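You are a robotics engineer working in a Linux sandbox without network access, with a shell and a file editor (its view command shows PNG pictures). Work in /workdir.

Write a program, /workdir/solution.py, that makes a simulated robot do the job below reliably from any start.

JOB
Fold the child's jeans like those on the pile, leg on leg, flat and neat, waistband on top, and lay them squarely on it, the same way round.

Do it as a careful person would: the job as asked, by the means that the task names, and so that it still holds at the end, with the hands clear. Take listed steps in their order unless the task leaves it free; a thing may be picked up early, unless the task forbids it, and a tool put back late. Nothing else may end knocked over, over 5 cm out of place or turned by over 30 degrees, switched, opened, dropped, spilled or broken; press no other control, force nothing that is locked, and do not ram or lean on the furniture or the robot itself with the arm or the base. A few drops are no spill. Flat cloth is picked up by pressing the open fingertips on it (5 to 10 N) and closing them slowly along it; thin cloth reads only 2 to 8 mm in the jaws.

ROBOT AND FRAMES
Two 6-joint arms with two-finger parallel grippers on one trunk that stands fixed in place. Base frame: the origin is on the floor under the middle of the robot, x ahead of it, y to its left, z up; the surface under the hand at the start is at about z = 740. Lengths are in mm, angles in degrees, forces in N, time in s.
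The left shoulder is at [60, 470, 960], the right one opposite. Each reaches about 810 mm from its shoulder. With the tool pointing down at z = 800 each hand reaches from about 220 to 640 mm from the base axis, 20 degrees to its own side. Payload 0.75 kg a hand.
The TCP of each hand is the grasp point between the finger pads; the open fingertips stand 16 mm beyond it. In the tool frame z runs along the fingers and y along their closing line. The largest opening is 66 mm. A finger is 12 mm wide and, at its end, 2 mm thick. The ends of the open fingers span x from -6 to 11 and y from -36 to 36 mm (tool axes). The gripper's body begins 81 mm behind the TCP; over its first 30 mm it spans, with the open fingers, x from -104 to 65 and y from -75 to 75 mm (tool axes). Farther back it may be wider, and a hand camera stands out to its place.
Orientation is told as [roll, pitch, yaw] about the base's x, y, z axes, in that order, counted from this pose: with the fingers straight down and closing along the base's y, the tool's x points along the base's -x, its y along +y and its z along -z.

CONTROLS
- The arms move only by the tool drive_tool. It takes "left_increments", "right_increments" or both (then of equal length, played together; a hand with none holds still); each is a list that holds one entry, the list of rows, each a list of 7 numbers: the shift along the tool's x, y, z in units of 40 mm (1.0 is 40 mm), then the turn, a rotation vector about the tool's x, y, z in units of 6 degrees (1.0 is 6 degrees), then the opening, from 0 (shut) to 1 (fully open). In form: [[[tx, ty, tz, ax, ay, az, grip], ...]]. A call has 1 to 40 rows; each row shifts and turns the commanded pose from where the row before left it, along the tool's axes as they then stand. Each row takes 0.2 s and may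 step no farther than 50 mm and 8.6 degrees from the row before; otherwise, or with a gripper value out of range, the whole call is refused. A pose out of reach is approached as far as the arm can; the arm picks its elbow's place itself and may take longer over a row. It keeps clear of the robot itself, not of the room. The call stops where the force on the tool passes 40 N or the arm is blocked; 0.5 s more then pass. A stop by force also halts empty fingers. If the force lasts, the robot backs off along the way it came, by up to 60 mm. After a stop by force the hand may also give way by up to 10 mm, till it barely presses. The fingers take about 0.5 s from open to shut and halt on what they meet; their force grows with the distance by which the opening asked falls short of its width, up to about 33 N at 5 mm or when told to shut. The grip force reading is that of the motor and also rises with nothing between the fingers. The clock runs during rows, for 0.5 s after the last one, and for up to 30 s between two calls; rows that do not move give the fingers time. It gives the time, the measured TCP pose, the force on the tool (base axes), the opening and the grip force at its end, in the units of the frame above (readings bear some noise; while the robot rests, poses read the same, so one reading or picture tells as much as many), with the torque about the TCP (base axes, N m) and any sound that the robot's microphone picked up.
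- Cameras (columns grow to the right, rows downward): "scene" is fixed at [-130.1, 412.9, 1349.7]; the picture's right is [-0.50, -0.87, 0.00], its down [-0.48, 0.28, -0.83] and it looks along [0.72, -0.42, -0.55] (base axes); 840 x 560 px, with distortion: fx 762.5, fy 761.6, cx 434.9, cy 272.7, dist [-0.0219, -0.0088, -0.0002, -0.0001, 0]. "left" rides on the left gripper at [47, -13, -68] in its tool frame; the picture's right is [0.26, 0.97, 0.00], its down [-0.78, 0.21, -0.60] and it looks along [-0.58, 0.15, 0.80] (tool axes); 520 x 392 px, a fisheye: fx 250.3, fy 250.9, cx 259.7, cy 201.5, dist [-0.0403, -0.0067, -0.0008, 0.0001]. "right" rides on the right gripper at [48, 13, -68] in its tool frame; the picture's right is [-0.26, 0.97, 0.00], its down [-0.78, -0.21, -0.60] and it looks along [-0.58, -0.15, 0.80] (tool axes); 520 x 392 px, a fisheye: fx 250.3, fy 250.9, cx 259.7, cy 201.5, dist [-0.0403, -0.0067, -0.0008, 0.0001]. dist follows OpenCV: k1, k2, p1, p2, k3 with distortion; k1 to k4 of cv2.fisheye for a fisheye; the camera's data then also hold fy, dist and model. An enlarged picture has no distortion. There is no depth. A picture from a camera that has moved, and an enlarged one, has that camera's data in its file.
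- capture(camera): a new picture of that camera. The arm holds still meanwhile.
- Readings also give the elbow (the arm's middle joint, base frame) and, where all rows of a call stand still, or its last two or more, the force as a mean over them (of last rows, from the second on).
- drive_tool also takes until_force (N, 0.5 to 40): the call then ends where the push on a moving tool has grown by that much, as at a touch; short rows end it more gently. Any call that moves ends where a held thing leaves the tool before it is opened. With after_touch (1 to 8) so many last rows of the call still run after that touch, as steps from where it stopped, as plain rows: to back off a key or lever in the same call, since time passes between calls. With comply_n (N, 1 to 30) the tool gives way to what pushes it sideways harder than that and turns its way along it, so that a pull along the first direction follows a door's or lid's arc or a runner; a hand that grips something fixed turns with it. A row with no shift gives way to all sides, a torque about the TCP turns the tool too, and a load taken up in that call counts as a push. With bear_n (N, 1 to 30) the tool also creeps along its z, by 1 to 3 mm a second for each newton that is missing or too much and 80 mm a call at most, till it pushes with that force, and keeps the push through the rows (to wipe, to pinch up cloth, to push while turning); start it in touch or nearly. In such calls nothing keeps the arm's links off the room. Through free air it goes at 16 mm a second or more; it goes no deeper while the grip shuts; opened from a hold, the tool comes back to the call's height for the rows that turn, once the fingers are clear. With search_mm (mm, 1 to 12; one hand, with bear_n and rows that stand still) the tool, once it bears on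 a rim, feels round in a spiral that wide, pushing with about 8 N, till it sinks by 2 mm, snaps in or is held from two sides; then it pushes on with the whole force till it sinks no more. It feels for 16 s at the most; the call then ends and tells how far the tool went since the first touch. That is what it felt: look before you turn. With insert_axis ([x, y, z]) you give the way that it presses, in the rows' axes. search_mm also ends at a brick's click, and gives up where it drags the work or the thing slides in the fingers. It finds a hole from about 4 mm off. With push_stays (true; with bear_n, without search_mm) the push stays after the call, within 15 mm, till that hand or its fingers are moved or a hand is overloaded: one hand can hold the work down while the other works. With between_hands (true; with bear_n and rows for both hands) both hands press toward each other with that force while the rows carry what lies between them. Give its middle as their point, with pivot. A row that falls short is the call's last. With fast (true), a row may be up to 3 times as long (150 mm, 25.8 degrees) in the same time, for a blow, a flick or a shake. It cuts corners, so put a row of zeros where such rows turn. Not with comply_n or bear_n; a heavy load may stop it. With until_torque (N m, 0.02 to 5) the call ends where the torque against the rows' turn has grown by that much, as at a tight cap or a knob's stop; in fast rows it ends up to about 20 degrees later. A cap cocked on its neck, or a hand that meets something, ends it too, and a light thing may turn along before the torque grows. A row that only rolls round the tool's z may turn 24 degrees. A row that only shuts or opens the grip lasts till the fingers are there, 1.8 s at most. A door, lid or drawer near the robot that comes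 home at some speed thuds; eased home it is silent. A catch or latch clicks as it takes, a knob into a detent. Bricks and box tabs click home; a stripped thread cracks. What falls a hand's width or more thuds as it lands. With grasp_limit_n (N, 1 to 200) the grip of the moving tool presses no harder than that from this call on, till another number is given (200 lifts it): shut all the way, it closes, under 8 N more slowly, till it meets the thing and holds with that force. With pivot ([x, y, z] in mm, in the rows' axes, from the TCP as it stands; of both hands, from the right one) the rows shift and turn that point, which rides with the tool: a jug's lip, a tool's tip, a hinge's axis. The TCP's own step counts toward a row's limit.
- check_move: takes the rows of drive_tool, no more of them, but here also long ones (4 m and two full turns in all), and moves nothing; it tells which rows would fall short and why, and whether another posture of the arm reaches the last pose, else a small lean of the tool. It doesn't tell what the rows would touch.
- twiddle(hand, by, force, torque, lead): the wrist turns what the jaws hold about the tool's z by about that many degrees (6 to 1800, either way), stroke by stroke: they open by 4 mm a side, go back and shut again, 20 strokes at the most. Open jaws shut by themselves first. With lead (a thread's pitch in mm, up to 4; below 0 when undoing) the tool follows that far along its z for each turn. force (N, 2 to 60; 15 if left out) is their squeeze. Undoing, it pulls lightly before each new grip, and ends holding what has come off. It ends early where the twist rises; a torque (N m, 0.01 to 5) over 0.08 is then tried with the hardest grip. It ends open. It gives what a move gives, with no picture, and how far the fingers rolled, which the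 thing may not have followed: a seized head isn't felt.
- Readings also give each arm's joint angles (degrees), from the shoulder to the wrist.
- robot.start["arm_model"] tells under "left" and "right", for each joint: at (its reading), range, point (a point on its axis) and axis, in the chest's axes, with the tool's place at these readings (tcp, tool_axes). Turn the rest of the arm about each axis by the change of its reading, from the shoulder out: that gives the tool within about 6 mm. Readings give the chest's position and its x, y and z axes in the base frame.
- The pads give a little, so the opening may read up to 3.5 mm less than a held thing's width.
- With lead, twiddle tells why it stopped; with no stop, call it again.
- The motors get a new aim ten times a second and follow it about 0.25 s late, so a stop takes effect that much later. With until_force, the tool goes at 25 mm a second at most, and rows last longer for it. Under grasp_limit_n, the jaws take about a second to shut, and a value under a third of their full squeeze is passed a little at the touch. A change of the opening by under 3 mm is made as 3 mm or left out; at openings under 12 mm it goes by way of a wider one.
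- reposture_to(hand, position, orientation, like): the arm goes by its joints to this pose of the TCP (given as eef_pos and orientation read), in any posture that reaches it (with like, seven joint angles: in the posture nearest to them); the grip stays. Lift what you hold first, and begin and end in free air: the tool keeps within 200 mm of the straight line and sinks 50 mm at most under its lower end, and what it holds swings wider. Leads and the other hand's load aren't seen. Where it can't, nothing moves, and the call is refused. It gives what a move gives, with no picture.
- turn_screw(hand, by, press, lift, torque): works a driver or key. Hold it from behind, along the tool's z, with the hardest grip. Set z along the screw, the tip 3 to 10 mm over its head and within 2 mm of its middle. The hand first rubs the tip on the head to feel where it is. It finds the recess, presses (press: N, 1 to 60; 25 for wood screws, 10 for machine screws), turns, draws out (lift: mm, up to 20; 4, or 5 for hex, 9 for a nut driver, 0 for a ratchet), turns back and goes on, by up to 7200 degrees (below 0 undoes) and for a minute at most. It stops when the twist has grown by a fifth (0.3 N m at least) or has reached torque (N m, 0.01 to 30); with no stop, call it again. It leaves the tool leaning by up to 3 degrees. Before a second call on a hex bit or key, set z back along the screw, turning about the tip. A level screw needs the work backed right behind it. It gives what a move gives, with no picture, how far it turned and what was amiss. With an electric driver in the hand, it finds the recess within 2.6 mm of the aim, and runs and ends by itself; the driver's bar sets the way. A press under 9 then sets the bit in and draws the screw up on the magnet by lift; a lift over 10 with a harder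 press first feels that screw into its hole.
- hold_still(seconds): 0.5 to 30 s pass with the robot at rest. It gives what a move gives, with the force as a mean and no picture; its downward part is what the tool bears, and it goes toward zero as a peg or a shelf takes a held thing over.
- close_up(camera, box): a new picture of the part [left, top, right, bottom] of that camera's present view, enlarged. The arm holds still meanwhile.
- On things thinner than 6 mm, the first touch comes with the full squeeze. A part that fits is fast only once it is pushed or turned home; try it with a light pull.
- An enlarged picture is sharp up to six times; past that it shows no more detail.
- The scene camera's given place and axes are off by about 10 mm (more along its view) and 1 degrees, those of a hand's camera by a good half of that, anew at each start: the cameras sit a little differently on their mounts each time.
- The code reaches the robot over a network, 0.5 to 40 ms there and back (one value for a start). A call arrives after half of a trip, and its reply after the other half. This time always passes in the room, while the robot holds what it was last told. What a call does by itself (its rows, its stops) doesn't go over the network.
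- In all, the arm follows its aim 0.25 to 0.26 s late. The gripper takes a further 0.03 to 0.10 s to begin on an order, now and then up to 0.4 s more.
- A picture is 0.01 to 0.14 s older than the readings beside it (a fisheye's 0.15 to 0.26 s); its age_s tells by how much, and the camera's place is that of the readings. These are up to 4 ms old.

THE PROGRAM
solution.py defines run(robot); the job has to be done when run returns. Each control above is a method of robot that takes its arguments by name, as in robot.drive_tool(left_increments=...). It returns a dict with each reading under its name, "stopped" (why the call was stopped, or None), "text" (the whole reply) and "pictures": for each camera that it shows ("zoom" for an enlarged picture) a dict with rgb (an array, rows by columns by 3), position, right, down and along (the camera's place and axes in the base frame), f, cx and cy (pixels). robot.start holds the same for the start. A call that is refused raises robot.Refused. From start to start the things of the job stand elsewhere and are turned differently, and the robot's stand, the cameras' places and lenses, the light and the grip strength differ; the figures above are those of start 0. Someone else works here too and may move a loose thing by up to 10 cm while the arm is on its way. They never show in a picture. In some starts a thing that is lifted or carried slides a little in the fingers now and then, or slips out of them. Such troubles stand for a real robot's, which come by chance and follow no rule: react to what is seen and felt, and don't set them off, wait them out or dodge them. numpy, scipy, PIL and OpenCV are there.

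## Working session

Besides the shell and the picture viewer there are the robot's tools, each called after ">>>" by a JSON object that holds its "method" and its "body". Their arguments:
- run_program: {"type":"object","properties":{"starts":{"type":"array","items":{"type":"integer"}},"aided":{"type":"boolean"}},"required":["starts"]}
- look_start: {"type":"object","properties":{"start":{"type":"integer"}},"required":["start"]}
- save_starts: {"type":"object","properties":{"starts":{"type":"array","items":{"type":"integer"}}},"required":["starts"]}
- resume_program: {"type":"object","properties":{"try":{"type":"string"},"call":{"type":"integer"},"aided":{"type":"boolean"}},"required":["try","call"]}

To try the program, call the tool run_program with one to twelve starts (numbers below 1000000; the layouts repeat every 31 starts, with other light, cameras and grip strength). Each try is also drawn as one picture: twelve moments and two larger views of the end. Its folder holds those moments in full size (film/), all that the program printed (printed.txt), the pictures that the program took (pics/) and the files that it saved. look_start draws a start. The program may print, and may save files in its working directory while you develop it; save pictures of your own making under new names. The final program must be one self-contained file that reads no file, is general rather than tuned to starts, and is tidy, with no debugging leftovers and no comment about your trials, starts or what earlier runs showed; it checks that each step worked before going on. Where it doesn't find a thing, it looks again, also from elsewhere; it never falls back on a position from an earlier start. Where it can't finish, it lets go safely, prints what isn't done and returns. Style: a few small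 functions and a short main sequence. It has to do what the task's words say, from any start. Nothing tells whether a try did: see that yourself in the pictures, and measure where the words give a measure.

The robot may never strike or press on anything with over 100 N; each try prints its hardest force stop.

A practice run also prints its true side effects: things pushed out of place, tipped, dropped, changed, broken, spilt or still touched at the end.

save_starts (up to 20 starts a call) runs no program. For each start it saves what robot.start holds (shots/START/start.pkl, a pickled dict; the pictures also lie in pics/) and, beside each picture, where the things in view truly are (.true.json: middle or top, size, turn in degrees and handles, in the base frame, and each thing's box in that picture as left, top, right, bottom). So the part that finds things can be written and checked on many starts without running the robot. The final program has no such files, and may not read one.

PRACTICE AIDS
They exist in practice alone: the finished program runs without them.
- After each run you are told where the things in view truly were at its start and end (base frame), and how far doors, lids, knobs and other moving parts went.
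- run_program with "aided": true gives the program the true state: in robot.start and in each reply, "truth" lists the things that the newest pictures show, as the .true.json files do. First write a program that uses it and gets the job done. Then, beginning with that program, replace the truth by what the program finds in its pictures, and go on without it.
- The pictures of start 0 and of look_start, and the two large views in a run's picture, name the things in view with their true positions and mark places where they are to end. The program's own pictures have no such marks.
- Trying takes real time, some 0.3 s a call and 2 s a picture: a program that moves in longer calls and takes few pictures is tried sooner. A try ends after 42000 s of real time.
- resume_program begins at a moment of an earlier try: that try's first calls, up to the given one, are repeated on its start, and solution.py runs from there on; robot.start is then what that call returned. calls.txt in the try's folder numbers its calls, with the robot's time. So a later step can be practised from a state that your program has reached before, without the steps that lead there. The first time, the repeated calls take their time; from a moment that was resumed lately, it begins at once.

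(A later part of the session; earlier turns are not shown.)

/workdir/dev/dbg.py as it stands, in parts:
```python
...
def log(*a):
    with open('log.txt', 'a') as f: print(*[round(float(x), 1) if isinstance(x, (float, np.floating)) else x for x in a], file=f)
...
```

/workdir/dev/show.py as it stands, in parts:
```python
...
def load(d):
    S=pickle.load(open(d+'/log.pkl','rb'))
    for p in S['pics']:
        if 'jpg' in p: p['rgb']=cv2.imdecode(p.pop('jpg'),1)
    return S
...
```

```bash
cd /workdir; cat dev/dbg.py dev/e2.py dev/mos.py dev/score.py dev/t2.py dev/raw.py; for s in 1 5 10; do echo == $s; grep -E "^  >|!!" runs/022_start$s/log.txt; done
```

```text
# ================================================================ dev harness
import pickle, traceback, time
np.set_printoptions(suppress=True, linewidth=250, precision=1)
SAVE = {"pics": [], "marks": {}, "seen": []}
def log(*a):
    with open('log.txt', 'a') as f: print(*[round(float(x), 1) if isinstance(x, (float, np.floating)) else x for x in a], file=f)
def note(*a): log('  >', *a)
def seen(name, o):
    SAVE['seen'].append((name, SAVE.get('tag'), dict(o.__dict__)))
    log('  > SEEN', name, 'origin', o.origin[:2], 'dir', o.direction, 'L', o.length, 'W', o.width)
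class Proxy:
    def __init__(s, robot):
        s.r = robot; s.start = robot.start; s.Refused = robot.Refused; s.things = {}; s.n = 0; s.last_drive = 0; s.note(robot.start)
    def note(s, rep):
        tr = rep.get('truth')
        if tr:
            for t in (tr['things'] if isinstance(tr, dict) else tr):
                if t['name'] == 'folded jeans' and t['centre'][2] < 770: continue
                old = s.things.get(t['name']); s.things[t['name']] = t
                if t['name'] == 'folded jeans' and (old is None or np.abs(np.array(old['centre']) - t['centre']).max() > 1.5): log('      truth pile', t['centre'], t['yaw'])
                if t['name'] == 'small jeans' and (old is None or np.abs(np.array(old['own_corners']) - t['own_corners']).max() > 1.5):
                    log('      truth own', np.array(t['own_corners']).astype(int).tolist(), 'box', np.array(t['corners']).astype(int)[:, :2].tolist(), 'top', t['top_z'], 'neck', t.get('neck'))
    def __getattr__(s, name):
        def call(**kw):
            rep = getattr(s.r, name)(**kw); s.n += 1; s.note(rep); s.last_drive = s.n if name == 'drive_tool' else s.last_drive; return rep
        return call
_follow, _picture = Arms.follow, Arms.picture
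def follow(self, paths, grips=None, **options):
    want = {h: p[-1] for h, p in paths.items()}
    try: _follow(self, paths, grips, **options)
    finally: report(self, want)
def report(self, want):
    r = self.reply
    for h, (tip, axes) in want.items():
        at, held = self.pose(h)
        log(f"#{self.robot.n} t={r['t']:.1f} {h[0]} goal={tip.round().astype(int).tolist()} off={(at-tip).round().astype(int).tolist()} ang={np.degrees(np.linalg.norm(turn_between(axes,held))):.0f} F={np.round(r[h+'_wrist_force']).astype(int).tolist()} w={r[h+'_width']}")
    for l in r['text'].split('\n'):
        if l and not l.startswith(('left_', 'right_', 'chest', 't:', 'left joints', 'right joints', 'stops so far', 'hardest press')): log('   !!', l[:260])
def picture(self, hand):
    p = _picture(self, hand); p['tag'] = SAVE.get('tag', ''); p['t'] = self.reply['t']; p['truth'] = dict(self.robot.things); p['tip'] = self.pose(hand); SAVE['pics'].append(p); SAVE['errors'] = self.errors; return p
Arms.follow, Arms.picture = follow, picture
_init = Arms.__init__
def init(self, robot):
    _init(self, robot); ARMS.append(self); SAVE['arm_model'] = robot.start['arm_model']
Arms.__init__, ARMS = init, []
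def tag(name):
    SAVE['tag'] = name; log('==', name)
    if ARMS:
        a = ARMS[-1]
        SAVE.setdefault('states', {})[name] = dict(call=a.robot.last_drive, command=dict(a.command), goal=dict(a.goal), grip=dict(a.grip), tcp={h: a.reading(h)[0] for h in HANDS}, seen={n: o for n, t, o in SAVE['seen']})
def scene(arms, box=None):
    rep = arms.robot.close_up(camera='scene', box=box) if box else arms.robot.capture(camera='scene')
    SAVE.setdefault('scenes', []).append((SAVE.get('tag'), cv2.imencode('.jpg', next(iter(rep['pictures'].values()))['rgb'])[1]))
main = run
def run(robot):
    key = robot.start['left_eef_pos'][0], robot.start['right_eef_pos'][0]
    start = KEYS.get(key); globals().update(VAR.get(start, {})); log('start', start, VAR.get(start))
    try:
        main(Proxy(robot))
    except Exception:
        log(traceback.format_exc())
    for p in SAVE['pics']: p.pop('layers', None); p['jpg'] = cv2.imencode('.jpg', p.pop('rgb'), [1, 96])[1]
    pickle.dump(SAVE, open('log.pkl', 'wb'))
INJECT = None
VAR = {2: dict(INJECT='hem'), 5: dict(INJECT='doubled'), 6: dict(INJECT='packet'), 10: dict(INJECT='pile'), 16: dict(INJECT='jeans')}
def once(name):
    global INJECT
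    if INJECT == name:
        INJECT = None; log('INJECTED', name); return True
_scoop, _end, _lift, _far, _follow_pile = scoop, look_at_free_end, lift_packet, fold_leg_on_leg, follow_pile
def scoop(arms, hand, cloth, wall, depth, thickness):
    if SAVE['tag'] == 'hem' and once('hem'): thickness = 20
    if SAVE['tag'] == 'scoop' and once('packet'): thickness = 30
    return _scoop(arms, hand, cloth, wall, depth, thickness)
def look_at_free_end(arms, strip, pile):
    r = _end(arms, strip, pile); check(not (SAVE['tag'] == 'doubled' and once('doubled')), 'injected'); return r
def fold_leg_on_leg(arms, jeans):
    return _far(arms, jeans.placed(jeans.origin + vec(5, -45, 0), jeans.direction) if once('jeans') else jeans)
def follow_pile(arms, pile):
    return _follow_pile(arms, pile.placed(pile.origin + vec(-20, 55, 0), pile.direction - 14) if once('pile') else pile)
# mos.py RUN tag[,tag] z x0,x1,y0,y1 res cols [starts]
from show import *
run,tags,z,B,res,cols=sys.argv[1:7]; B=[float(b) for b in B.split(',')]
ds=sorted(glob.glob(f'/workdir/runs/{run}_*'),key=lambda d:int(''.join(c for c in d.split('start')[-1] if c.isdigit()) or 0))
if len(sys.argv)>7: ds=[d for s in sys.argv[7].split(',') for d in ds if d.split('start')[-1]==s]
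ims=[]
for d in ds:
    S=load(d)
    for t in tags.split(','):
        ps=[p for p in S['pics'] if p['tag']==t]
        if not ps: ims.append(np.zeros((10,10,3),np.uint8)); continue
        tr=ps[-1]['truth']; marks=list(tr.get('small jeans',{}).get('own_corners',[]))+list(S['marks'].get(t,[]))
        ims.append(rgbview(ps,float(z),B,float(res),marks,d.split('start')[-1]+' '+t))
sheet(ims,int(cols))
# score.py RUN : true final geometry in the pile's frame (u toward waistband, v left)
from show import *
import re
def frame(S):
    T=S['pics'][-1]['truth']; P=T['folded jeans']; d=P['yaw']+90; c=vec(*P['centre'][:2],0)
    return T,(lambda q:np.round([(np.r_[q[:2],0]-c)@bearing(d),(np.r_[q[:2],0]-c)@bearing(d+90)]).astype(int))
for d in sorted(glob.glob(f'/workdir/runs/{sys.argv[1]}_*'),key=lambda d:int(d.split('start')[-1])):
    S=pickle.load(open(d+'/log.pkl','rb'))
    try: T,f=frame(S)
    except KeyError: print(d,'no truth'); continue
    J=T['small jeans']; B=np.array([f(vec(*q)) for q in J['corners']]); O=np.array([f(vec(*q)) for q in J['own_corners']])
    print(d.split('start')[-1].rjust(6),'box',B.tolist(),'mid',f(vec(*J['centre'])),'neck',f(vec(*J['neck'])),'waist',O[2:].tolist(),'hems',O[:2].tolist(),'top',J['top_z'])
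from show import *
import solution as J
for d in sorted(glob.glob(f'/workdir/runs/{sys.argv[1]}_*')):
    S=load(d)
    ps=[p for p in S['pics'] if p['tag']=='carry' and p['hand']=='left']
    if not ps: continue
    prep(ps[0])
    ref=[o for n,t,o in S['seen'] if n=='pile'][-1]
    try:
        o=J.find_pile(ps[:1]); c=o.at(o.length/2,0)[:2]-(ref['origin']+ref['along']*ref['length']/2)[:2]
        print(d[-8:],'mid diff',c.round(),'dir',round(o.direction-ref['direction'],1),'L',round(o.length),'W',round(o.width))
    except Exception as e: print(d,repr(e))
# raw.py RUN tag idx[,idx] cols W [starts] [crop x0,y0,x1,y1]
from show import *
run,tag,idx,cols,W=sys.argv[1:6]; W=int(W)
ds=sorted(glob.glob(f'/workdir/runs/{run}_*'),key=lambda d:int(''.join(c for c in d.split('start')[-1] if c.isdigit()) or 0))
if len(sys.argv)>6 and sys.argv[6]!='all': ds=[d for s in sys.argv[6].split(',') for d in ds if d.split('start')[-1]==s]
crop=[int(c) for c in sys.argv[7].split(',')] if len(sys.argv)>7 else None
ims=[]
for d in ds:
    S=load(d)
    ps=[p for p in S['pics'] if p['tag'] in tag.split(',')]
    for i in idx.split(','):
        if int(i)>=len(ps) or not ps: ims.append(np.zeros((10,10,3),np.uint8)); continue
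        im=ps[int(i)]['rgb'].astype(np.float32); im=np.clip(im*165/np.percentile(im.mean(2),90),0,255).astype(np.uint8)
        if crop: im=im[crop[1]:crop[3],crop[0]:crop[2]]
        im=cv2.resize(im,(W,W*im.shape[0]//im.shape[1]),interpolation=cv2.INTER_CUBIC)
        cv2.putText(im,d.split('start')[-1]+' '+ps[int(i)]['tag']+' '+i,(5,15),0,0.5,(255,255,0),1); ims.append(im)
sheet(ims,int(cols))
== 1
  > misfit [ 5  7  9 11  7  6  7  9  8 11  7 10  5  8] {'left': array([ 0.6,  0. , -0.2, -2.5,  0.3, -0.1]), 'right': array([ 1.3,  0.2, -0.4, -2. , -1.5, -4.7])}
  > SEEN pile origin [ 502.7 -331.9] dir -24.9 L 231.9 W 173.2
  > SEEN jeans origin [486.2 434.8] dir -91.6 L 645.4 W 367.4
  > wall 652.0
  > edge miss -1.5 bare% 1.5
  > edge miss -4.5 bare% 1.9
  > left held 85.7 128.3 slant 18 lean 10.0
  > right held 621.8 164.4 slant -45 lean 20.0
  > SEEN jeans origin [403.3 445.1] dir -93.5 L 652.1 W 174.1
  > edge miss -2.5 bare% 0.3
  > left scooped 45.7 28.9 swerve 0.0 w 4.3
  > room inf draw 5
  > SEEN end of strip origin [402.5 465.6] dir -93.3 L 670.0 W 167.3
  > moved by 2.5 0.6 turn 0.2
  > edge miss 0.5 bare% 0.8
  > right scooped 609.4 -32.9 swerve 0.0 w 3.3
  > SEEN end of strip origin [397.5 424.8] dir -89.4 L 456.8 W 183.5
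  > moved by 12.2 -8.6 turn 0.6
  > SEEN jeans origin [387.8 211.3] dir -87.9 L 245.0 W 173.6
  > SEEN pile origin [ 504.4 -329.9] dir -25.1 L 232.0 W 170.3
  > edge miss -6.5 bare% 0.3
  > right scooped 183.9 5.0 swerve 0.0 w 13.3
  > pile from left 18.7 -19.8 turn -0.1 gap 14.8
  > release lean 1.0
  > SEEN end origin [ 498.7 -344. ] dir -21.5 L 255.9 W 165.2
  > over 12.1 1.2 4.6
== 5
  > misfit [ 4  5  6  8  5  6  5  9  7  9  8 10  4  5] {'left': array([-0.8, -0.5,  0.6,  2.6, -0.4, -1.8]), 'right': array([ 0.3, -0.4,  0.8, -0.1, -0.6,  1.5])}
  > SEEN pile origin [ 357.8 -336.7] dir -23.2 L 225.8 W 171.0
  > SEEN jeans origin [420.3 442.7] dir -91.5 L 641.3 W 365.0
  > wall 644.0
  > edge miss 0.5 bare% 0.5
  > edge miss -6.5 bare% 1.7
  > left held 84.7 127.9 slant 18 lean 0.0
  > right held 617.6 162.0 slant -45 lean 5.0
  > SEEN jeans origin [339.9 450.5] dir -93.8 L 645.9 W 173.9
  > edge miss -0.5 bare% 0.6
  > left scooped 41.7 25.4 swerve -18.0 w 4.6
  > room 82.3 draw 82.7
  > SEEN end of strip origin [362.4 537. ] dir -94.0 L 653.1 W 177.7
  > moved by 3.2 0.3 turn -0.2
  > edge miss 6.5 bare% 8.3
  > right scooped 600.5 -26.7 swerve 0.0 w 3.5
  > SEEN end of strip origin [378.5 467.4] dir -89.9 L 487.3 W 187.7
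  > moved by 12.3 -4.8 turn 0.1
  > TROUBLE injected
  > misfit [ 7  8  9  9  8  6  9  7  7  9 10  3  7  4] {'left': array([-1.3, -0.3,  2.5,  2.5, -0.9, -0.7]), 'right': array([ 1.2,  0.1,  0.6, -0.3, -1.5,  0.8])}
  > SEEN pile origin [ 362.5 -332.4] dir -21.8 L 221.1 W 167.1
  > SEEN jeans origin [370.2 469.9] dir -89.7 L 484.6 W 177.9
  > wall 646.0
  > SEEN jeans origin [371.9 470.4] dir -90.3 L 483.1 W 175.3
  > edge miss -3.5 bare% 2.1
  > left scooped 34.2 27.7 swerve -36.0 w 5.6
  > SEEN end of strip origin [362.7 430.9] dir -88.2 L 441.6 W 186.4
  > moved by 1.5 -16.7 turn 2.1
  > SEEN jeans origin [365.8 224.4] dir -87.2 L 238.0 W 187.1
  > SEEN pile origin [ 362.6 -333.4] dir -22.0 L 221.0 W 166.7
  > edge miss 6.5 bare% 0.6
  > right scooped 177.7 0.8 swerve 0.0 w 19.8
  > pile from left -16.5 26.4 turn 2.1 gap 19.2
  > release lean 38.3
  > SEEN end origin [ 348.3 -312.8] dir -20.2 L 223.0 W 172.1
  > over 2.6 -6.2 6.6
== 10
  > misfit [ 5  6  4 14  5  8  6  9  8  8  8  8  4  7] {'left': array([ 1.4,  0.1, -0.2, -1.2, -1.1,  6.6]), 'right': array([-0.7, -0.6,  0.4,  0.5,  1.8,  0.5])}
  > SEEN pile origin [ 376.2 -320. ] dir -6.4 L 227.7 W 171.5
  > SEEN jeans origin [434.7 449.8] dir -85.4 L 644.7 W 366.5
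  > wall 694.0
  > edge miss 0.5 bare% 0.2
  > edge miss -5.5 bare% 1.4
  > left held 85.5 129.4 slant 18 lean 0.0
  > right held 620.4 164.3 slant -45 lean 31.0
  > SEEN jeans origin [353.7 451. ] dir -88.2 L 653.3 W 166.5
  > edge miss -6.5 bare% 1.7
  > left scooped 46.7 23.5 swerve 0.0 w 4.3
  > room 40.2 draw 124.8
  > SEEN end of strip origin [364.9 540.8] dir -88.4 L 625.0 W 169.4
  > moved by 6.7 -4.5 turn -0.3
  > edge miss -3.5 bare% 1.8
  > right scooped 611.0 -29.1 swerve 0.0 w 3.2
  > SEEN end of strip origin [378.9 428. ] dir -89.0 L 446.7 W 179.3
  > moved by 7.4 -12.7 turn 1.0
  > SEEN jeans origin [369.9 219. ] dir -87.5 L 238.1 W 167.9
  > SEEN pile origin [ 377.1 -319.5] dir -6.6 L 228.2 W 171.6
  > edge miss -7.5 bare% 0.3
  > right scooped 177.5 7.2 swerve 0.0 w 12.4
  > pile from left 43.2 -38.2 turn 13.3 gap 16.9
  > release lean 23.5
  > SEEN end origin [ 375.7 -332.3] dir -5.4 L 226.3 W 175.4
  > over 0.8 -8.1 6.8
```

```bash
cd /workdir/dev; python3 mos.py 022 pile,end 800 250,780,-560,-190 1.15 4 1,2,5,10,9,6 2>&1 | tail -3
```

```text
(no output)
```

View /workdir/view/a.png

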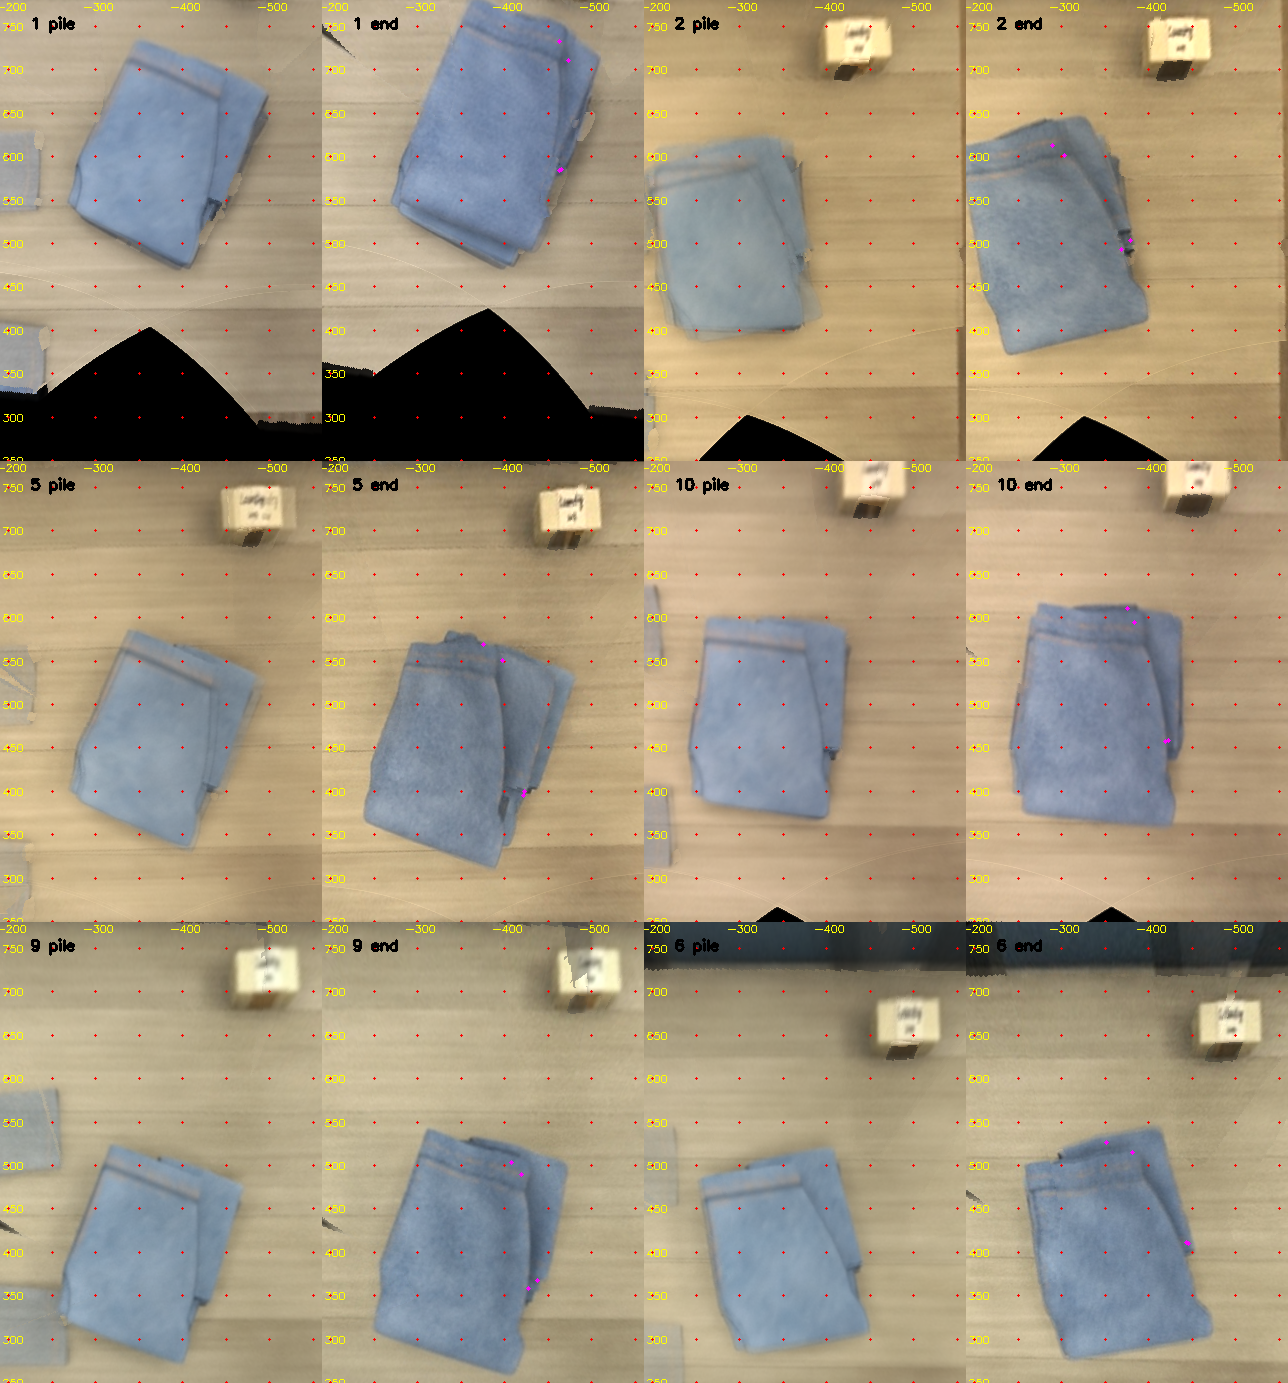

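```bash
cd /workdir; grep -E "^  >|!!|truth pile|^==|INJ" runs/022_start2/log.txt; cd dev; python3 score.py 022
```

```text
start 2 {'INJECT': 'hem'}
== survey
      truth pile [510.0, -291.0, 779.0] -89.0
  > misfit [ 6  7  6 12  5  7  5  9  7 12 10 11  4 10] {'left': array([-0.6,  0.2, -0.3,  0.4,  0.3,  2.8]), 'right': array([ 0.8,  0.4, -0.4, -1. , -2.4, -1.7])}
== pile
  > SEEN pile origin [ 394.3 -295.6] dir 9.2 L 231.3 W 202.0
  > SEEN jeans origin [423.7 464.6] dir -90.4 L 643.0 W 364.8
  > wall 702.0
== pinch1
  > edge miss 0.5 bare% 0.8
  > edge miss 2.5 bare% 0.5
      truth pile [510.0, -291.0, 776.0] -89.0
      truth pile [501.0, -295.0, 779.0] -79.0
== fold1
  > left held 84.0 127.7 slant 18 lean 0.0
  > right held 592.1 168.8 slant -45 lean 15.0
== strip
  > SEEN jeans origin [339.6 471.7] dir -92.1 L 649.4 W 168.8
== waist
  > edge miss -3.5 bare% 0.5
  > left scooped 41.0 23.7 swerve 0.0 w 4.1
  > room 39.3 draw 125.7
== hem
  > SEEN end of strip origin [360.4 597.7] dir -92.0 L 654.7 W 173.7
  > moved by 5.1 -3.5 turn 0.1
INJECTED hem
  > edge miss 2.5 bare% 0.9
  > right scooped 605.2 -31.2 swerve 0.0 w 3.3
  > HEM TROUBLE the fingers didn't get round all the layers
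== back off
== hem
  > SEEN end of strip origin [360.9 568.7] dir -92.5 L 620.9 W 171.0
  > moved by -4.9 3.2 turn -0.5
  > edge miss 2.5 bare% 0.6
  > right scooped 605.9 -28.6 swerve 0.0 w 4.8
== fold2
== doubled
  > SEEN end of strip origin [365.9 433.4] dir -88.8 L 451.3 W 179.8
  > moved by -0.7 -13.2 turn 1.2
== fold3
== packet
  > SEEN jeans origin [359.  221.8] dir -88.0 L 240.7 W 167.6
== pile
  > SEEN pile origin [ 395.1 -313.6] dir 10.4 L 226.4 W 173.5
== scoop
  > edge miss 0.5 bare% 0.0
  > right scooped 181.3 2.6 swerve 0.0 w 12.9
== carry
  > pile from left -4.7 -15.3 turn 3.0 gap 15.8
== lay
  > release lean 11.6
== release
== end
  > SEEN end origin [ 395.9 -314. ] dir 12.0 L 229.4 W 163.4
  > over -3.0 0.5 -6.7
== side
     1 box [[133, 82], [-100, 59], [-90, -100], [144, -77]] mid [ 33 -11] neck [131  78] waist [[143, -20], [128, -40]] hems [[9, -83], [11, -84]] top 839.0
     2 box [[128, -53], [113, 86], [-121, 79], [-116, -80]] mid [8 1] neck [111  84] waist [[111, -16], [97, -27]] hems [[-13, -83], [-22, -71]] top 859.0
     3 box [[121, -63], [106, 90], [-128, 71], [-121, -87]] mid [ 3 -3] neck [104  88] waist [[112, -19], [99, -28]] hems [[-20, -84], [-24, -80]] top 846.0
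     4 box [[126, -73], [112, 91], [-112, 76], [-111, -90]] mid [11 -5] neck [108  85] waist [[118, -5], [104, -29]] hems [[-24, -94], [-23, -85]] top 844.0
     5 box [[75, 126], [-151, 86], [-137, -71], [97, -46]] mid [-19  21] neck [ 75 122] waist [[93, 48], [85, 21]] hems [[-43, -64], [-48, -65]] top 844.0
     6 box [[125, -78], [110, 76], [-115, 70], [-118, -94]] mid [ 10 -12] neck [107  67] waist [[112, -22], [95, -49]] hems [[-20, -93], [-18, -91]] top 842.0
     7 box [[133, -70], [111, 90], [-109, 73], [-109, -93]] mid [14 -3] neck [108  83] waist [[118, -11], [105, -34]] hems [[-14, -91], [-22, -74]] top 840.0
     9 box [[111, 93], [-122, 70], [-116, -88], [133, -67]] mid [11 -1] neck [109  89] waist [[115, -11], [105, -27]] hems [[-3, -86], [-15, -80]] top 845.0
    10 box [[108, 70], [-124, 56], [-118, -103], [118, -84]] mid [  4 -22] neck [107  68] waist [[113, -37], [97, -47]] hems [[-33, -100], [-34, -96]] top 848.0
    13 box [[126, -67], [115, 102], [-115, 78], [-112, -84]] mid [10  2] neck [114  97] waist [[123, -2], [113, -18]] hems [[-13, -84], [-17, -79]] top 847.0
    16 box [[124, -63], [100, 89], [-128, 67], [-116, -91]] mid [ 5 -3] neck [100  89] waist [[108, -23], [97, -25]] hems [[-20, -84], [-35, -75]] top 846.0
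    26 box [[131, -72], [123, 91], [-105, 76], [-107, -89]] mid [17 -3] neck [120  85] waist [[126, -7], [114, -31]] hems [[-13, -88], [-17, -83]] top 846.0
```

```bash
cd /workdir; sed -n '/== pinch1/,/== strip/p' runs/022_start2/log.txt | cut -c1-200; cd dev; cat show.py; python3 raw.py 022 pinch1,fold1 1,3,5 3 520 2,26,10
```

```text
== pinch1
#25 t=27.7 l goal=[581, 389, 772] off=[3, -3, 4] ang=0 F=[0, 0, 2] w=65.9
#25 t=27.7 r goal=[608, -155, 772] off=[3, 3, 9] ang=1 F=[1, 1, 2] w=65.9
  > edge miss 0.5 bare% 0.8
  > edge miss 2.5 bare% 0.5
#28 t=28.9 l goal=[579, 392, 752] off=[3, -3, 5] ang=0 F=[2, -1, 2] w=65.9
#28 t=28.9 r goal=[606, -160, 748] off=[2, 7, 11] ang=1 F=[2, 2, 4] w=65.9
#29 t=29.8 l goal=[579, 392, 740] off=[3, -2, 5] ang=0 F=[2, -1, 1] w=65.9
#29 t=29.8 r goal=[607, -164, 734] off=[3, 12, 18] ang=2 F=[-2, 1, 7] w=65.9
      truth pile [510.0, -291.0, 776.0] -89.0
#30 t=30.6 l goal=[579, 392, 735] off=[4, -2, 7] ang=1 F=[3, 0, 6] w=65.9
#30 t=30.6 r goal=[607, -164, 727] off=[5, 12, 21] ang=2 F=[-4, -1, 10] w=65.9
#31 t=31.3 l goal=[579, 392, 733] off=[4, -2, 9] ang=1 F=[1, 0, 10] w=65.9
      truth own [[222, -178, 749], [586, -163, 749], [554, 453, 747], [302, 464, 751]] box [[586, -163], [554, 453], [302, 464], [222, -178]] top 760.0 neck [426.0, 462.0, 742.0]
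      truth pile [501.0, -295.0, 779.0] -79.0
#32 t=34.0 l goal=[536, 378, 733] off=[12, 1, 9] ang=2 F=[11, 0, 11] w=2.2
#32 t=34.0 r goal=[576, -132, 727] off=[13, -1, 15] ang=2 F=[11, 1, 10] w=2.6
== fold1
  > left held 84.0 127.7 slant 18 lean 0.0
  > right held 592.1 168.8 slant -45 lean 15.0
      truth own [[221, -178, 749], [269, -132, 760], [310, 455, 774], [302, 464, 749]] box [[422, 461], [302, 464], [221, -178], [330, -180]] top 794.0 neck [422.0, 461.0, 754.0]
#35 t=39.7 l goal=[311, 385, 765] off=[4, -3, 5] ang=1 F=[1, -3, 2] w=2.2
#35 t=39.7 r goal=[245, -128, 760] off=[1, 0, -3] ang=1 F=[4, 6, -2] w=2.6
      truth own [[221, -178, 749], [268, -131, 764], [308, 456, 771], [302, 464, 749]] box [[422, 461], [302, 464], [221, -178], [330, -180]] top 789.0 neck [422.0, 461.0, 754.0]
#36 t=40.4 l goal=[307, 388, 760] off=[4, -4, 4] ang=1 F=[1, -2, 2] w=2.2
#36 t=40.4 r goal=[244, -128, 763] off=[2, 0, -3] ang=1 F=[4, 6, -3] w=2.6
      truth own [[221, -178, 749], [240, -157, 777], [304, 458, 769], [302, 464, 749]] box [[422, 461], [302, 464], [221, -178], [330, -180]] top 777.0 neck [422.0, 461.0, 753.0]
#39 t=42.0 l goal=[307, 388, 760] off=[4, -3, 3] ang=1 F=[0, 0, 2] w=65.9
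#39 t=42.0 r goal=[244, -128, 763] off=[2, 0, -3] ang=1 F=[0, 0, 0] w=65.9
#40 t=43.4 l goal=[307, 388, 850] off=[-3, 0, -7] ang=1 F=[-1, 0, -5] w=65.9
#40 t=43.4 r goal=[244, -128, 853] off=[-2, -5, -9] ang=1 F=[0, 0, -3] w=65.9
== strip
import sys; sys.path.insert(0,'/workdir/dev')
from core import *
import pickle,glob,os
np.set_printoptions(suppress=True,linewidth=200,precision=1)
def load(d):
    S=pickle.load(open(d+'/log.pkl','rb'))
    for p in S['pics']:
        if 'jpg' in p: p['rgb']=cv2.imdecode(p.pop('jpg'),1)
    return S
def prep(p):
    if 'wood' not in p: p['wood']=wood_colour(p)
    if 'layers' not in p: p['layers']=colour_layers(p)
    return p
def rgbview(pics,z,B,res,marks=(),label=''):
    P=grid(np.arange(B[1],B[0],-res),np.arange(B[3],B[2],-res),z); tot=0;cov=1e-9
    for p in pics:
        prep(p)
        px=project(p,P,p['error']).astype(np.float32); l,rays=sample(p,P)
        im=cv2.remap(p['rgb'],px[...,0],px[...,1],cv2.INTER_CUBIC).astype(np.float32); im*=140/np.percentile(p['rgb'].mean(2),80)
        w=((l[...,2]>0.99)+1e-3)*(rays[...,2]/np.linalg.norm(rays,axis=-1))**16/np.linalg.norm(rays,axis=-1)**2*1e5
        tot=tot+im*w[...,None]; cov=cov+w[...,None]
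    im=np.clip(tot/cov*1.15,0,255).astype(np.uint8)
    for x in range(int(np.ceil(B[0]/50))*50,int(B[1]),50):
        r=int((B[1]-x)/res); cv2.putText(im,str(x),(2,r+4),0,0.35,(255,255,0),1)
        for y in range(int(np.ceil(B[2]/50))*50,int(B[3]),50): cv2.circle(im,(int((B[3]-y)/res),r),1,(255,0,0),-1)
    for y in range(int(np.ceil(B[2]/100))*100,int(B[3]),100): cv2.putText(im,str(y),(int((B[3]-y)/res)-12,10),0,0.35,(255,255,0),1)
    for q in marks: cv2.circle(im,(int((B[3]-q[1])/res),int((B[1]-q[0])/res)),2,(255,0,255),-1)
    cv2.putText(im,label,(30,28),0,0.5,(0,0,0),2)
    return im
def sheet(ims,cols,name='a.png'):
    H=max(i.shape[0] for i in ims);W=max(i.shape[1] for i in ims); ims=[np.pad(i,((0,H-i.shape[0]),(0,W-i.shape[1]),(0,0))) for i in ims]
    while len(ims)%cols: ims.append(ims[0]*0)
    cv2.imwrite('/workdir/view/'+name,np.vstack([np.hstack(ims[r:r+cols]) for r in range(0,len(ims),cols)])[...,::-1])
```

View /workdir/view/a.png

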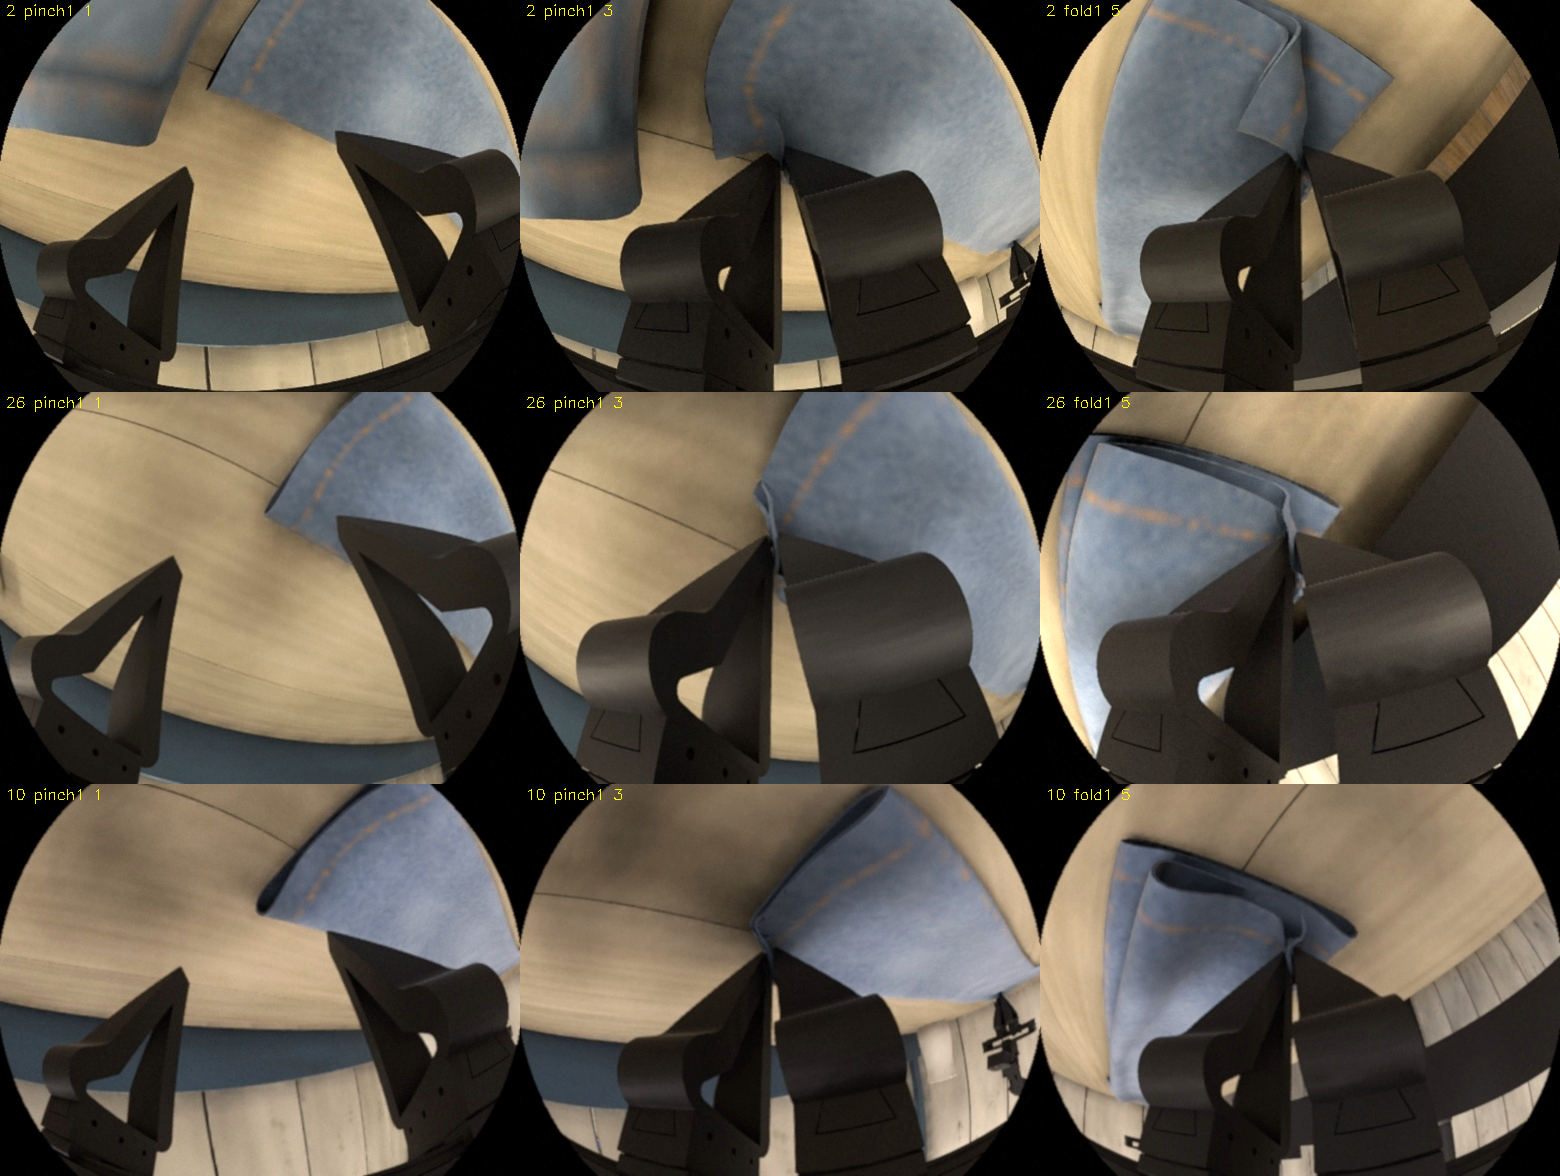

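```bash
cd /workdir/dev; cat mock.py | head -60; ls ../shots/2 ../shots/2/pics; python3 - <<'P'
import json
t=json.load(open('/workdir/shots/2/pics/000_scene.true.json'))
print(json.dumps(t)[:1800])
P
```

```text
# kinematic dry run of solution.py: vision stubbed from truth; checks code paths and joint ranges.  mock.py START px py dir
import sys,os; sys.path.insert(0,'/workdir'); os.makedirs('/tmp/mock',exist_ok=True); os.chdir('/tmp/mock')
import numpy as np, pickle, json, glob, cv2, solution as S
from scipy.spatial.transform import Rotation
from solution import *
def one(s,pl):
    if os.path.exists('log.txt'): os.remove('log.txt')
    start=pickle.load(open(f'/workdir/shots/{s}/start.pkl','rb'))
    K=[t for f in glob.glob(f'/workdir/shots/{s}/pics/*.true.json') for t in json.load(open(f))['things'] if t['name']=='small jeans'][0]
    K=np.array(K['own_corners'])*[1,1,0]; O=(K[2]+K[3])/2; az=heading((K[0]+K[1])/2-O); bad=[]
    def poly(P,O,az):
        g=grid(np.arange(-10,660,2.5),np.arange(-200,200,2.5),0).reshape(-1,3); g=g[[cv2.pointPolygonTest(np.float32(P),tuple(q[:2]),False)>=0 for q in g]]
        return O+g[:,:2]@[bearing(az),bearing(az+90)]
    half=[(0,0),(0,125),(190,180),(644,187),(644,82),(175,0)]
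    class R:
        Refused=KeyboardInterrupt
        def __init__(r):
            r.start=start; r.rep=dict(start); r.M={h:dict(start['arm_model'][h],chest=vec(*start['chest position'])) for h in HANDS}
            r.a={h:vec(*start[h+'_joint angles']) for h in HANDS}; r.p={h:joint_motions(r.M[h],r.a[h],np.zeros(3))[1] for h in HANDS}
        def drive_tool(r,**kw):
            for h in HANDS:
                for row in kw.get(h+'_increments',[[]])[0]:
                    p,A=r.p[h]; row=np.array(row); p=p+A@row[:3]*40; A=turn(A@np.radians(row[3:6]*6))@A; r.p[h]=p,A; a=r.a[h]; m=r.M[h]; mv=[any(x) for x in m['axis']]; w=vec(200,200,200,1,1,1)
                    for _ in range(5):
                        J,(at,held)=joint_motions(m,a,p); miss=np.r_[turn_between(held,A),p-at]*w; Q=J*w[:,None]; a[mv]+=np.degrees(np.linalg.solve(Q.T@Q+20*np.eye(6),Q.T@miss))
                    b=[f'J{i+1}={a[i]:.0f}' for i,(lo,hi) in enumerate(m['range']) if mv[i] and not lo+3<a[i]<hi-3]
                    if b or np.linalg.norm(miss)>3: bad.append((S.SAVE.get('tag'),h[0],b,p.round().astype(int).tolist()))
                    r.rep.update({h+'_eef_pos':p.tolist(),h+'_orientation':Rotation.from_matrix(A@FINGERS_DOWN).as_euler('xyz',degrees=True).tolist(),h+'_joint angles':a.tolist(),h+'_width':max(13,66*row[6]),h+'_wrist_force':[0,0,14]})
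            r.rep.update(stopped=None,text='',t=r.rep['t']+0.5+0.2*len(next(v for k,v in kw.items() if 'incr' in k)[0])); return dict(r.rep)
    Arms.picture=lambda self,h:dict(hand=h,position=np.zeros(3))
    S.calibrate=lambda p:({h:np.zeros(12) for h in HANDS},np.zeros(3)); S.edge_miss=lambda *a:0; S.scene=lambda *a:0
    pile=Outline(poly([(0,-85),(0,85),(226,85),(226,-85)],vec(*pl[:2],0)-113*bearing(pl[2]),pl[2]),pl[2]); S.find_pile=lambda *a:pile
    S.waistband_mark=lambda *a:5; S.follow_pile=lambda a,p:p; S.look_at_free_end=lambda a,st,p:(S.look_at(a,{'right':st.at(st.length-95,0)}),st)[1]
    S.find_wall=lambda p:688 if s in(8,21) else 648
    def cloth(*a):
        t=S.SAVE['tag']
        if t in('end',): return pile.points
        if t in('survey','pile'): return poly(half[1:]+[(u,-v) for u,v in half[-2:0:-1]],O,az)
        if t=='strip': return poly([(u,-max(v,14)) for u,v in half],O,az)
        if t=='doubled': return poly([(0,-14),(0,-125),(190,-180),(475,-184),(475,-58),(175,-14)],vec(485,468,0),-90)
        return poly([(243,-14),(243,-181),(475,-184),(475,-14)],vec(485,468,0),-90)
    S.denim_patches=lambda *a,**k:[cloth()]
    import io,contextlib
    with contextlib.redirect_stdout(io.StringIO()): S.run(R())
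    pass; L=open('log.txt').read()
    print([l.strip() for l in L.split('\n') if 'TROUBLE' in l or 'scooped' in l or 'room' in l or 'release' in l and 'lean' in l])
    if 'Traceback' in L: print(L[L.index('Traceback'):][-200:])
    seen=set(); print(s,pl,'t',[l for l in L.split('\n') if ' t=' in l][-1].split()[1],[b for b in bad if not((b[0],b[1]) in seen or seen.add((b[0],b[1])))])
for s,pl in {20:(458,-351,12),27:(440,-350,7),11:(557,-367,-10),0:(424,-385,0),1:(611,-384,-25),4:(432,-312,27),8:(351,-308,12),9:(400,-358,-20),12:(478,-403,22),14:(496,-405,-28),15:(557,-367,-10),26:(378,-348,16),29:(377,-412,-1),30:(455,-378,28),21:(365,-355,7)}.items(): one(s,pl)
../shots/2:
pics
start.pkl

../shots/2/pics:
000_left.json
000_left.png
000_left.true.json
000_right.json
000_right.png
000_right.true.json
000_scene.json
000_scene.png
000_scene.true.json
{"time_s": 0.0, "things": [{"name": "small jeans", "centre": [417.0, 137.0, 744.0], "corners": [[598.0, -186.0, 749.0], [551.0, 459.0, 748.0], [299.0, 463.0, 751.0], [223.0, -179.0, 749.0]], "top_z": 759.0, "own_corners": [[223.0, -179.0, 749.0], [598.0, -186.0, 749.0], [551.0, 459.0, 748.0], [299.0, 463.0, 751.0]], "lies_open": 1.0, "neck": [423.0, 462.0, 742.0], "box": [16, 205, 596, 568]}]}
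```

```bash
cd /workdir/dev; cat > layouts.py <<'P'
import glob,json,pickle,re,numpy as np
L={}
for f in sorted(glob.glob('/workdir/shots/*/pics/*.true.json')):
    s=int(f.split('/')[3])%31
    for t in json.load(open(f))['things']:
        d=L.setdefault(s,{})
        if t['name']=='small jeans': d['own']=np.array(t['own_corners'])
        if t['name']=='folded jeans': d['pile']=(t['centre'][0],t['centre'][1],t['yaw']+90)
for f in sorted(glob.glob('/workdir/runs/*/log.txt')):
    m=re.search(r'truth pile \[([-\d.]+), ([-\d.]+), [\d.]+\] ([-\d.]+)',open(f).read())
    if m: L[int(re.search(r'start(\d+)',f)[1])%31].setdefault('pile',(float(m[1]),float(m[2]),float(m[3])+90))
if __name__=='__main__':
    for s in range(31): print(s,L[s]['own'][:,:2].astype(int).tolist(),L[s].get('pile'))
P
python3 layouts.py
```

```text
0 [[270, -217], [645, -207], [568, 435], [317, 428]] (421.0, -388.0, -3.0)
1 [[275, -206], [650, -220], [613, 426], [362, 434]] (611.0, -384.0, -25.0)
2 [[223, -179], [598, -186], [551, 459], [299, 463]] (510.0, -291.0, 1.0)
3 [[307, -196], [677, -137], [516, 490], [268, 449]] (389.0, -330.0, 1.0)
4 [[230, -132], [604, -166], [603, 480], [353, 503]] (427.0, -321.0, 24.0)
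5 [[216, -194], [591, -204], [548, 441], [297, 447]] (458.0, -388.0, -26.0)
6 [[207, -218], [582, -204], [497, 437], [246, 427]] (412.0, -351.0, 11.0)
7 [[283, -252], [653, -188], [484, 437], [236, 393]] (403.0, -388.0, 27.0)
8 [[253, -162], [626, -116], [487, 516], [238, 484]] (343.0, -316.0, 9.0)
9 [[245, -251], [618, -236], [532, 404], [282, 394]] (394.0, -365.0, -22.0)
10 [[303, -204], [677, -171], [559, 466], [309, 443]] (502.0, -327.0, -6.0)
11 [[307, -230], [681, -255], [665, 391], [414, 408]] (465.0, -392.0, -2.0)
12 [[180, -159], [553, -207], [576, 439], [327, 471]] (473.0, -412.0, 19.0)
13 [[321, -205], [697, -193], [616, 448], [365, 440]] (577.0, -377.0, 6.0)
14 [[341, -203], [715, -176], [609, 462], [358, 443]] (496.0, -405.0, -28.0)
15 [[332, -202], [705, -245], [718, 402], [468, 430]] (557.0, -367.0, -10.0)
16 [[281, -248], [651, -183], [480, 441], [232, 396]] (476.0, -341.0, -4.0)
17 [[264, -208], [639, -209], [580, 435], [329, 435]] None
18 [[188, -193], [560, -239], [580, 407], [331, 438]] None
19 [[245, -228], [620, -236], [573, 409], [322, 413]] None
20 [[332, -187], [706, -153], [586, 483], [336, 459]] (458.0, -351.0, 12.0)
21 [[226, -144], [601, -135], [526, 507], [275, 501]] (356.0, -360.0, 4.0)
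22 [[255, -229], [629, -200], [519, 438], [268, 417]] (500.0, -391.0, -19.0)
23 [[205, -216], [580, -198], [489, 442], [238, 430]] None
24 [[218, -158], [590, -210], [620, 436], [371, 470]] None
25 [[212, -258], [586, -229], [476, 408], [226, 388]] None
26 [[186, -254], [556, -254], [498, 390], [247, 389]] (371.0, -357.0, 13.0)
27 [[184, -157], [558, -196], [564, 451], [314, 476]] (372.0, -398.0, 10.0)
28 [[193, -227], [568, -222], [499, 421], [248, 417]] (432.0, -355.0, 5.0)
29 [[297, -234], [671, -205], [561, 432], [311, 412]] (374.0, -416.0, -4.0)
30 [[217, -230], [592, -246], [559, 400], [308, 410]] (455.0, -378.0, 28.0)
```

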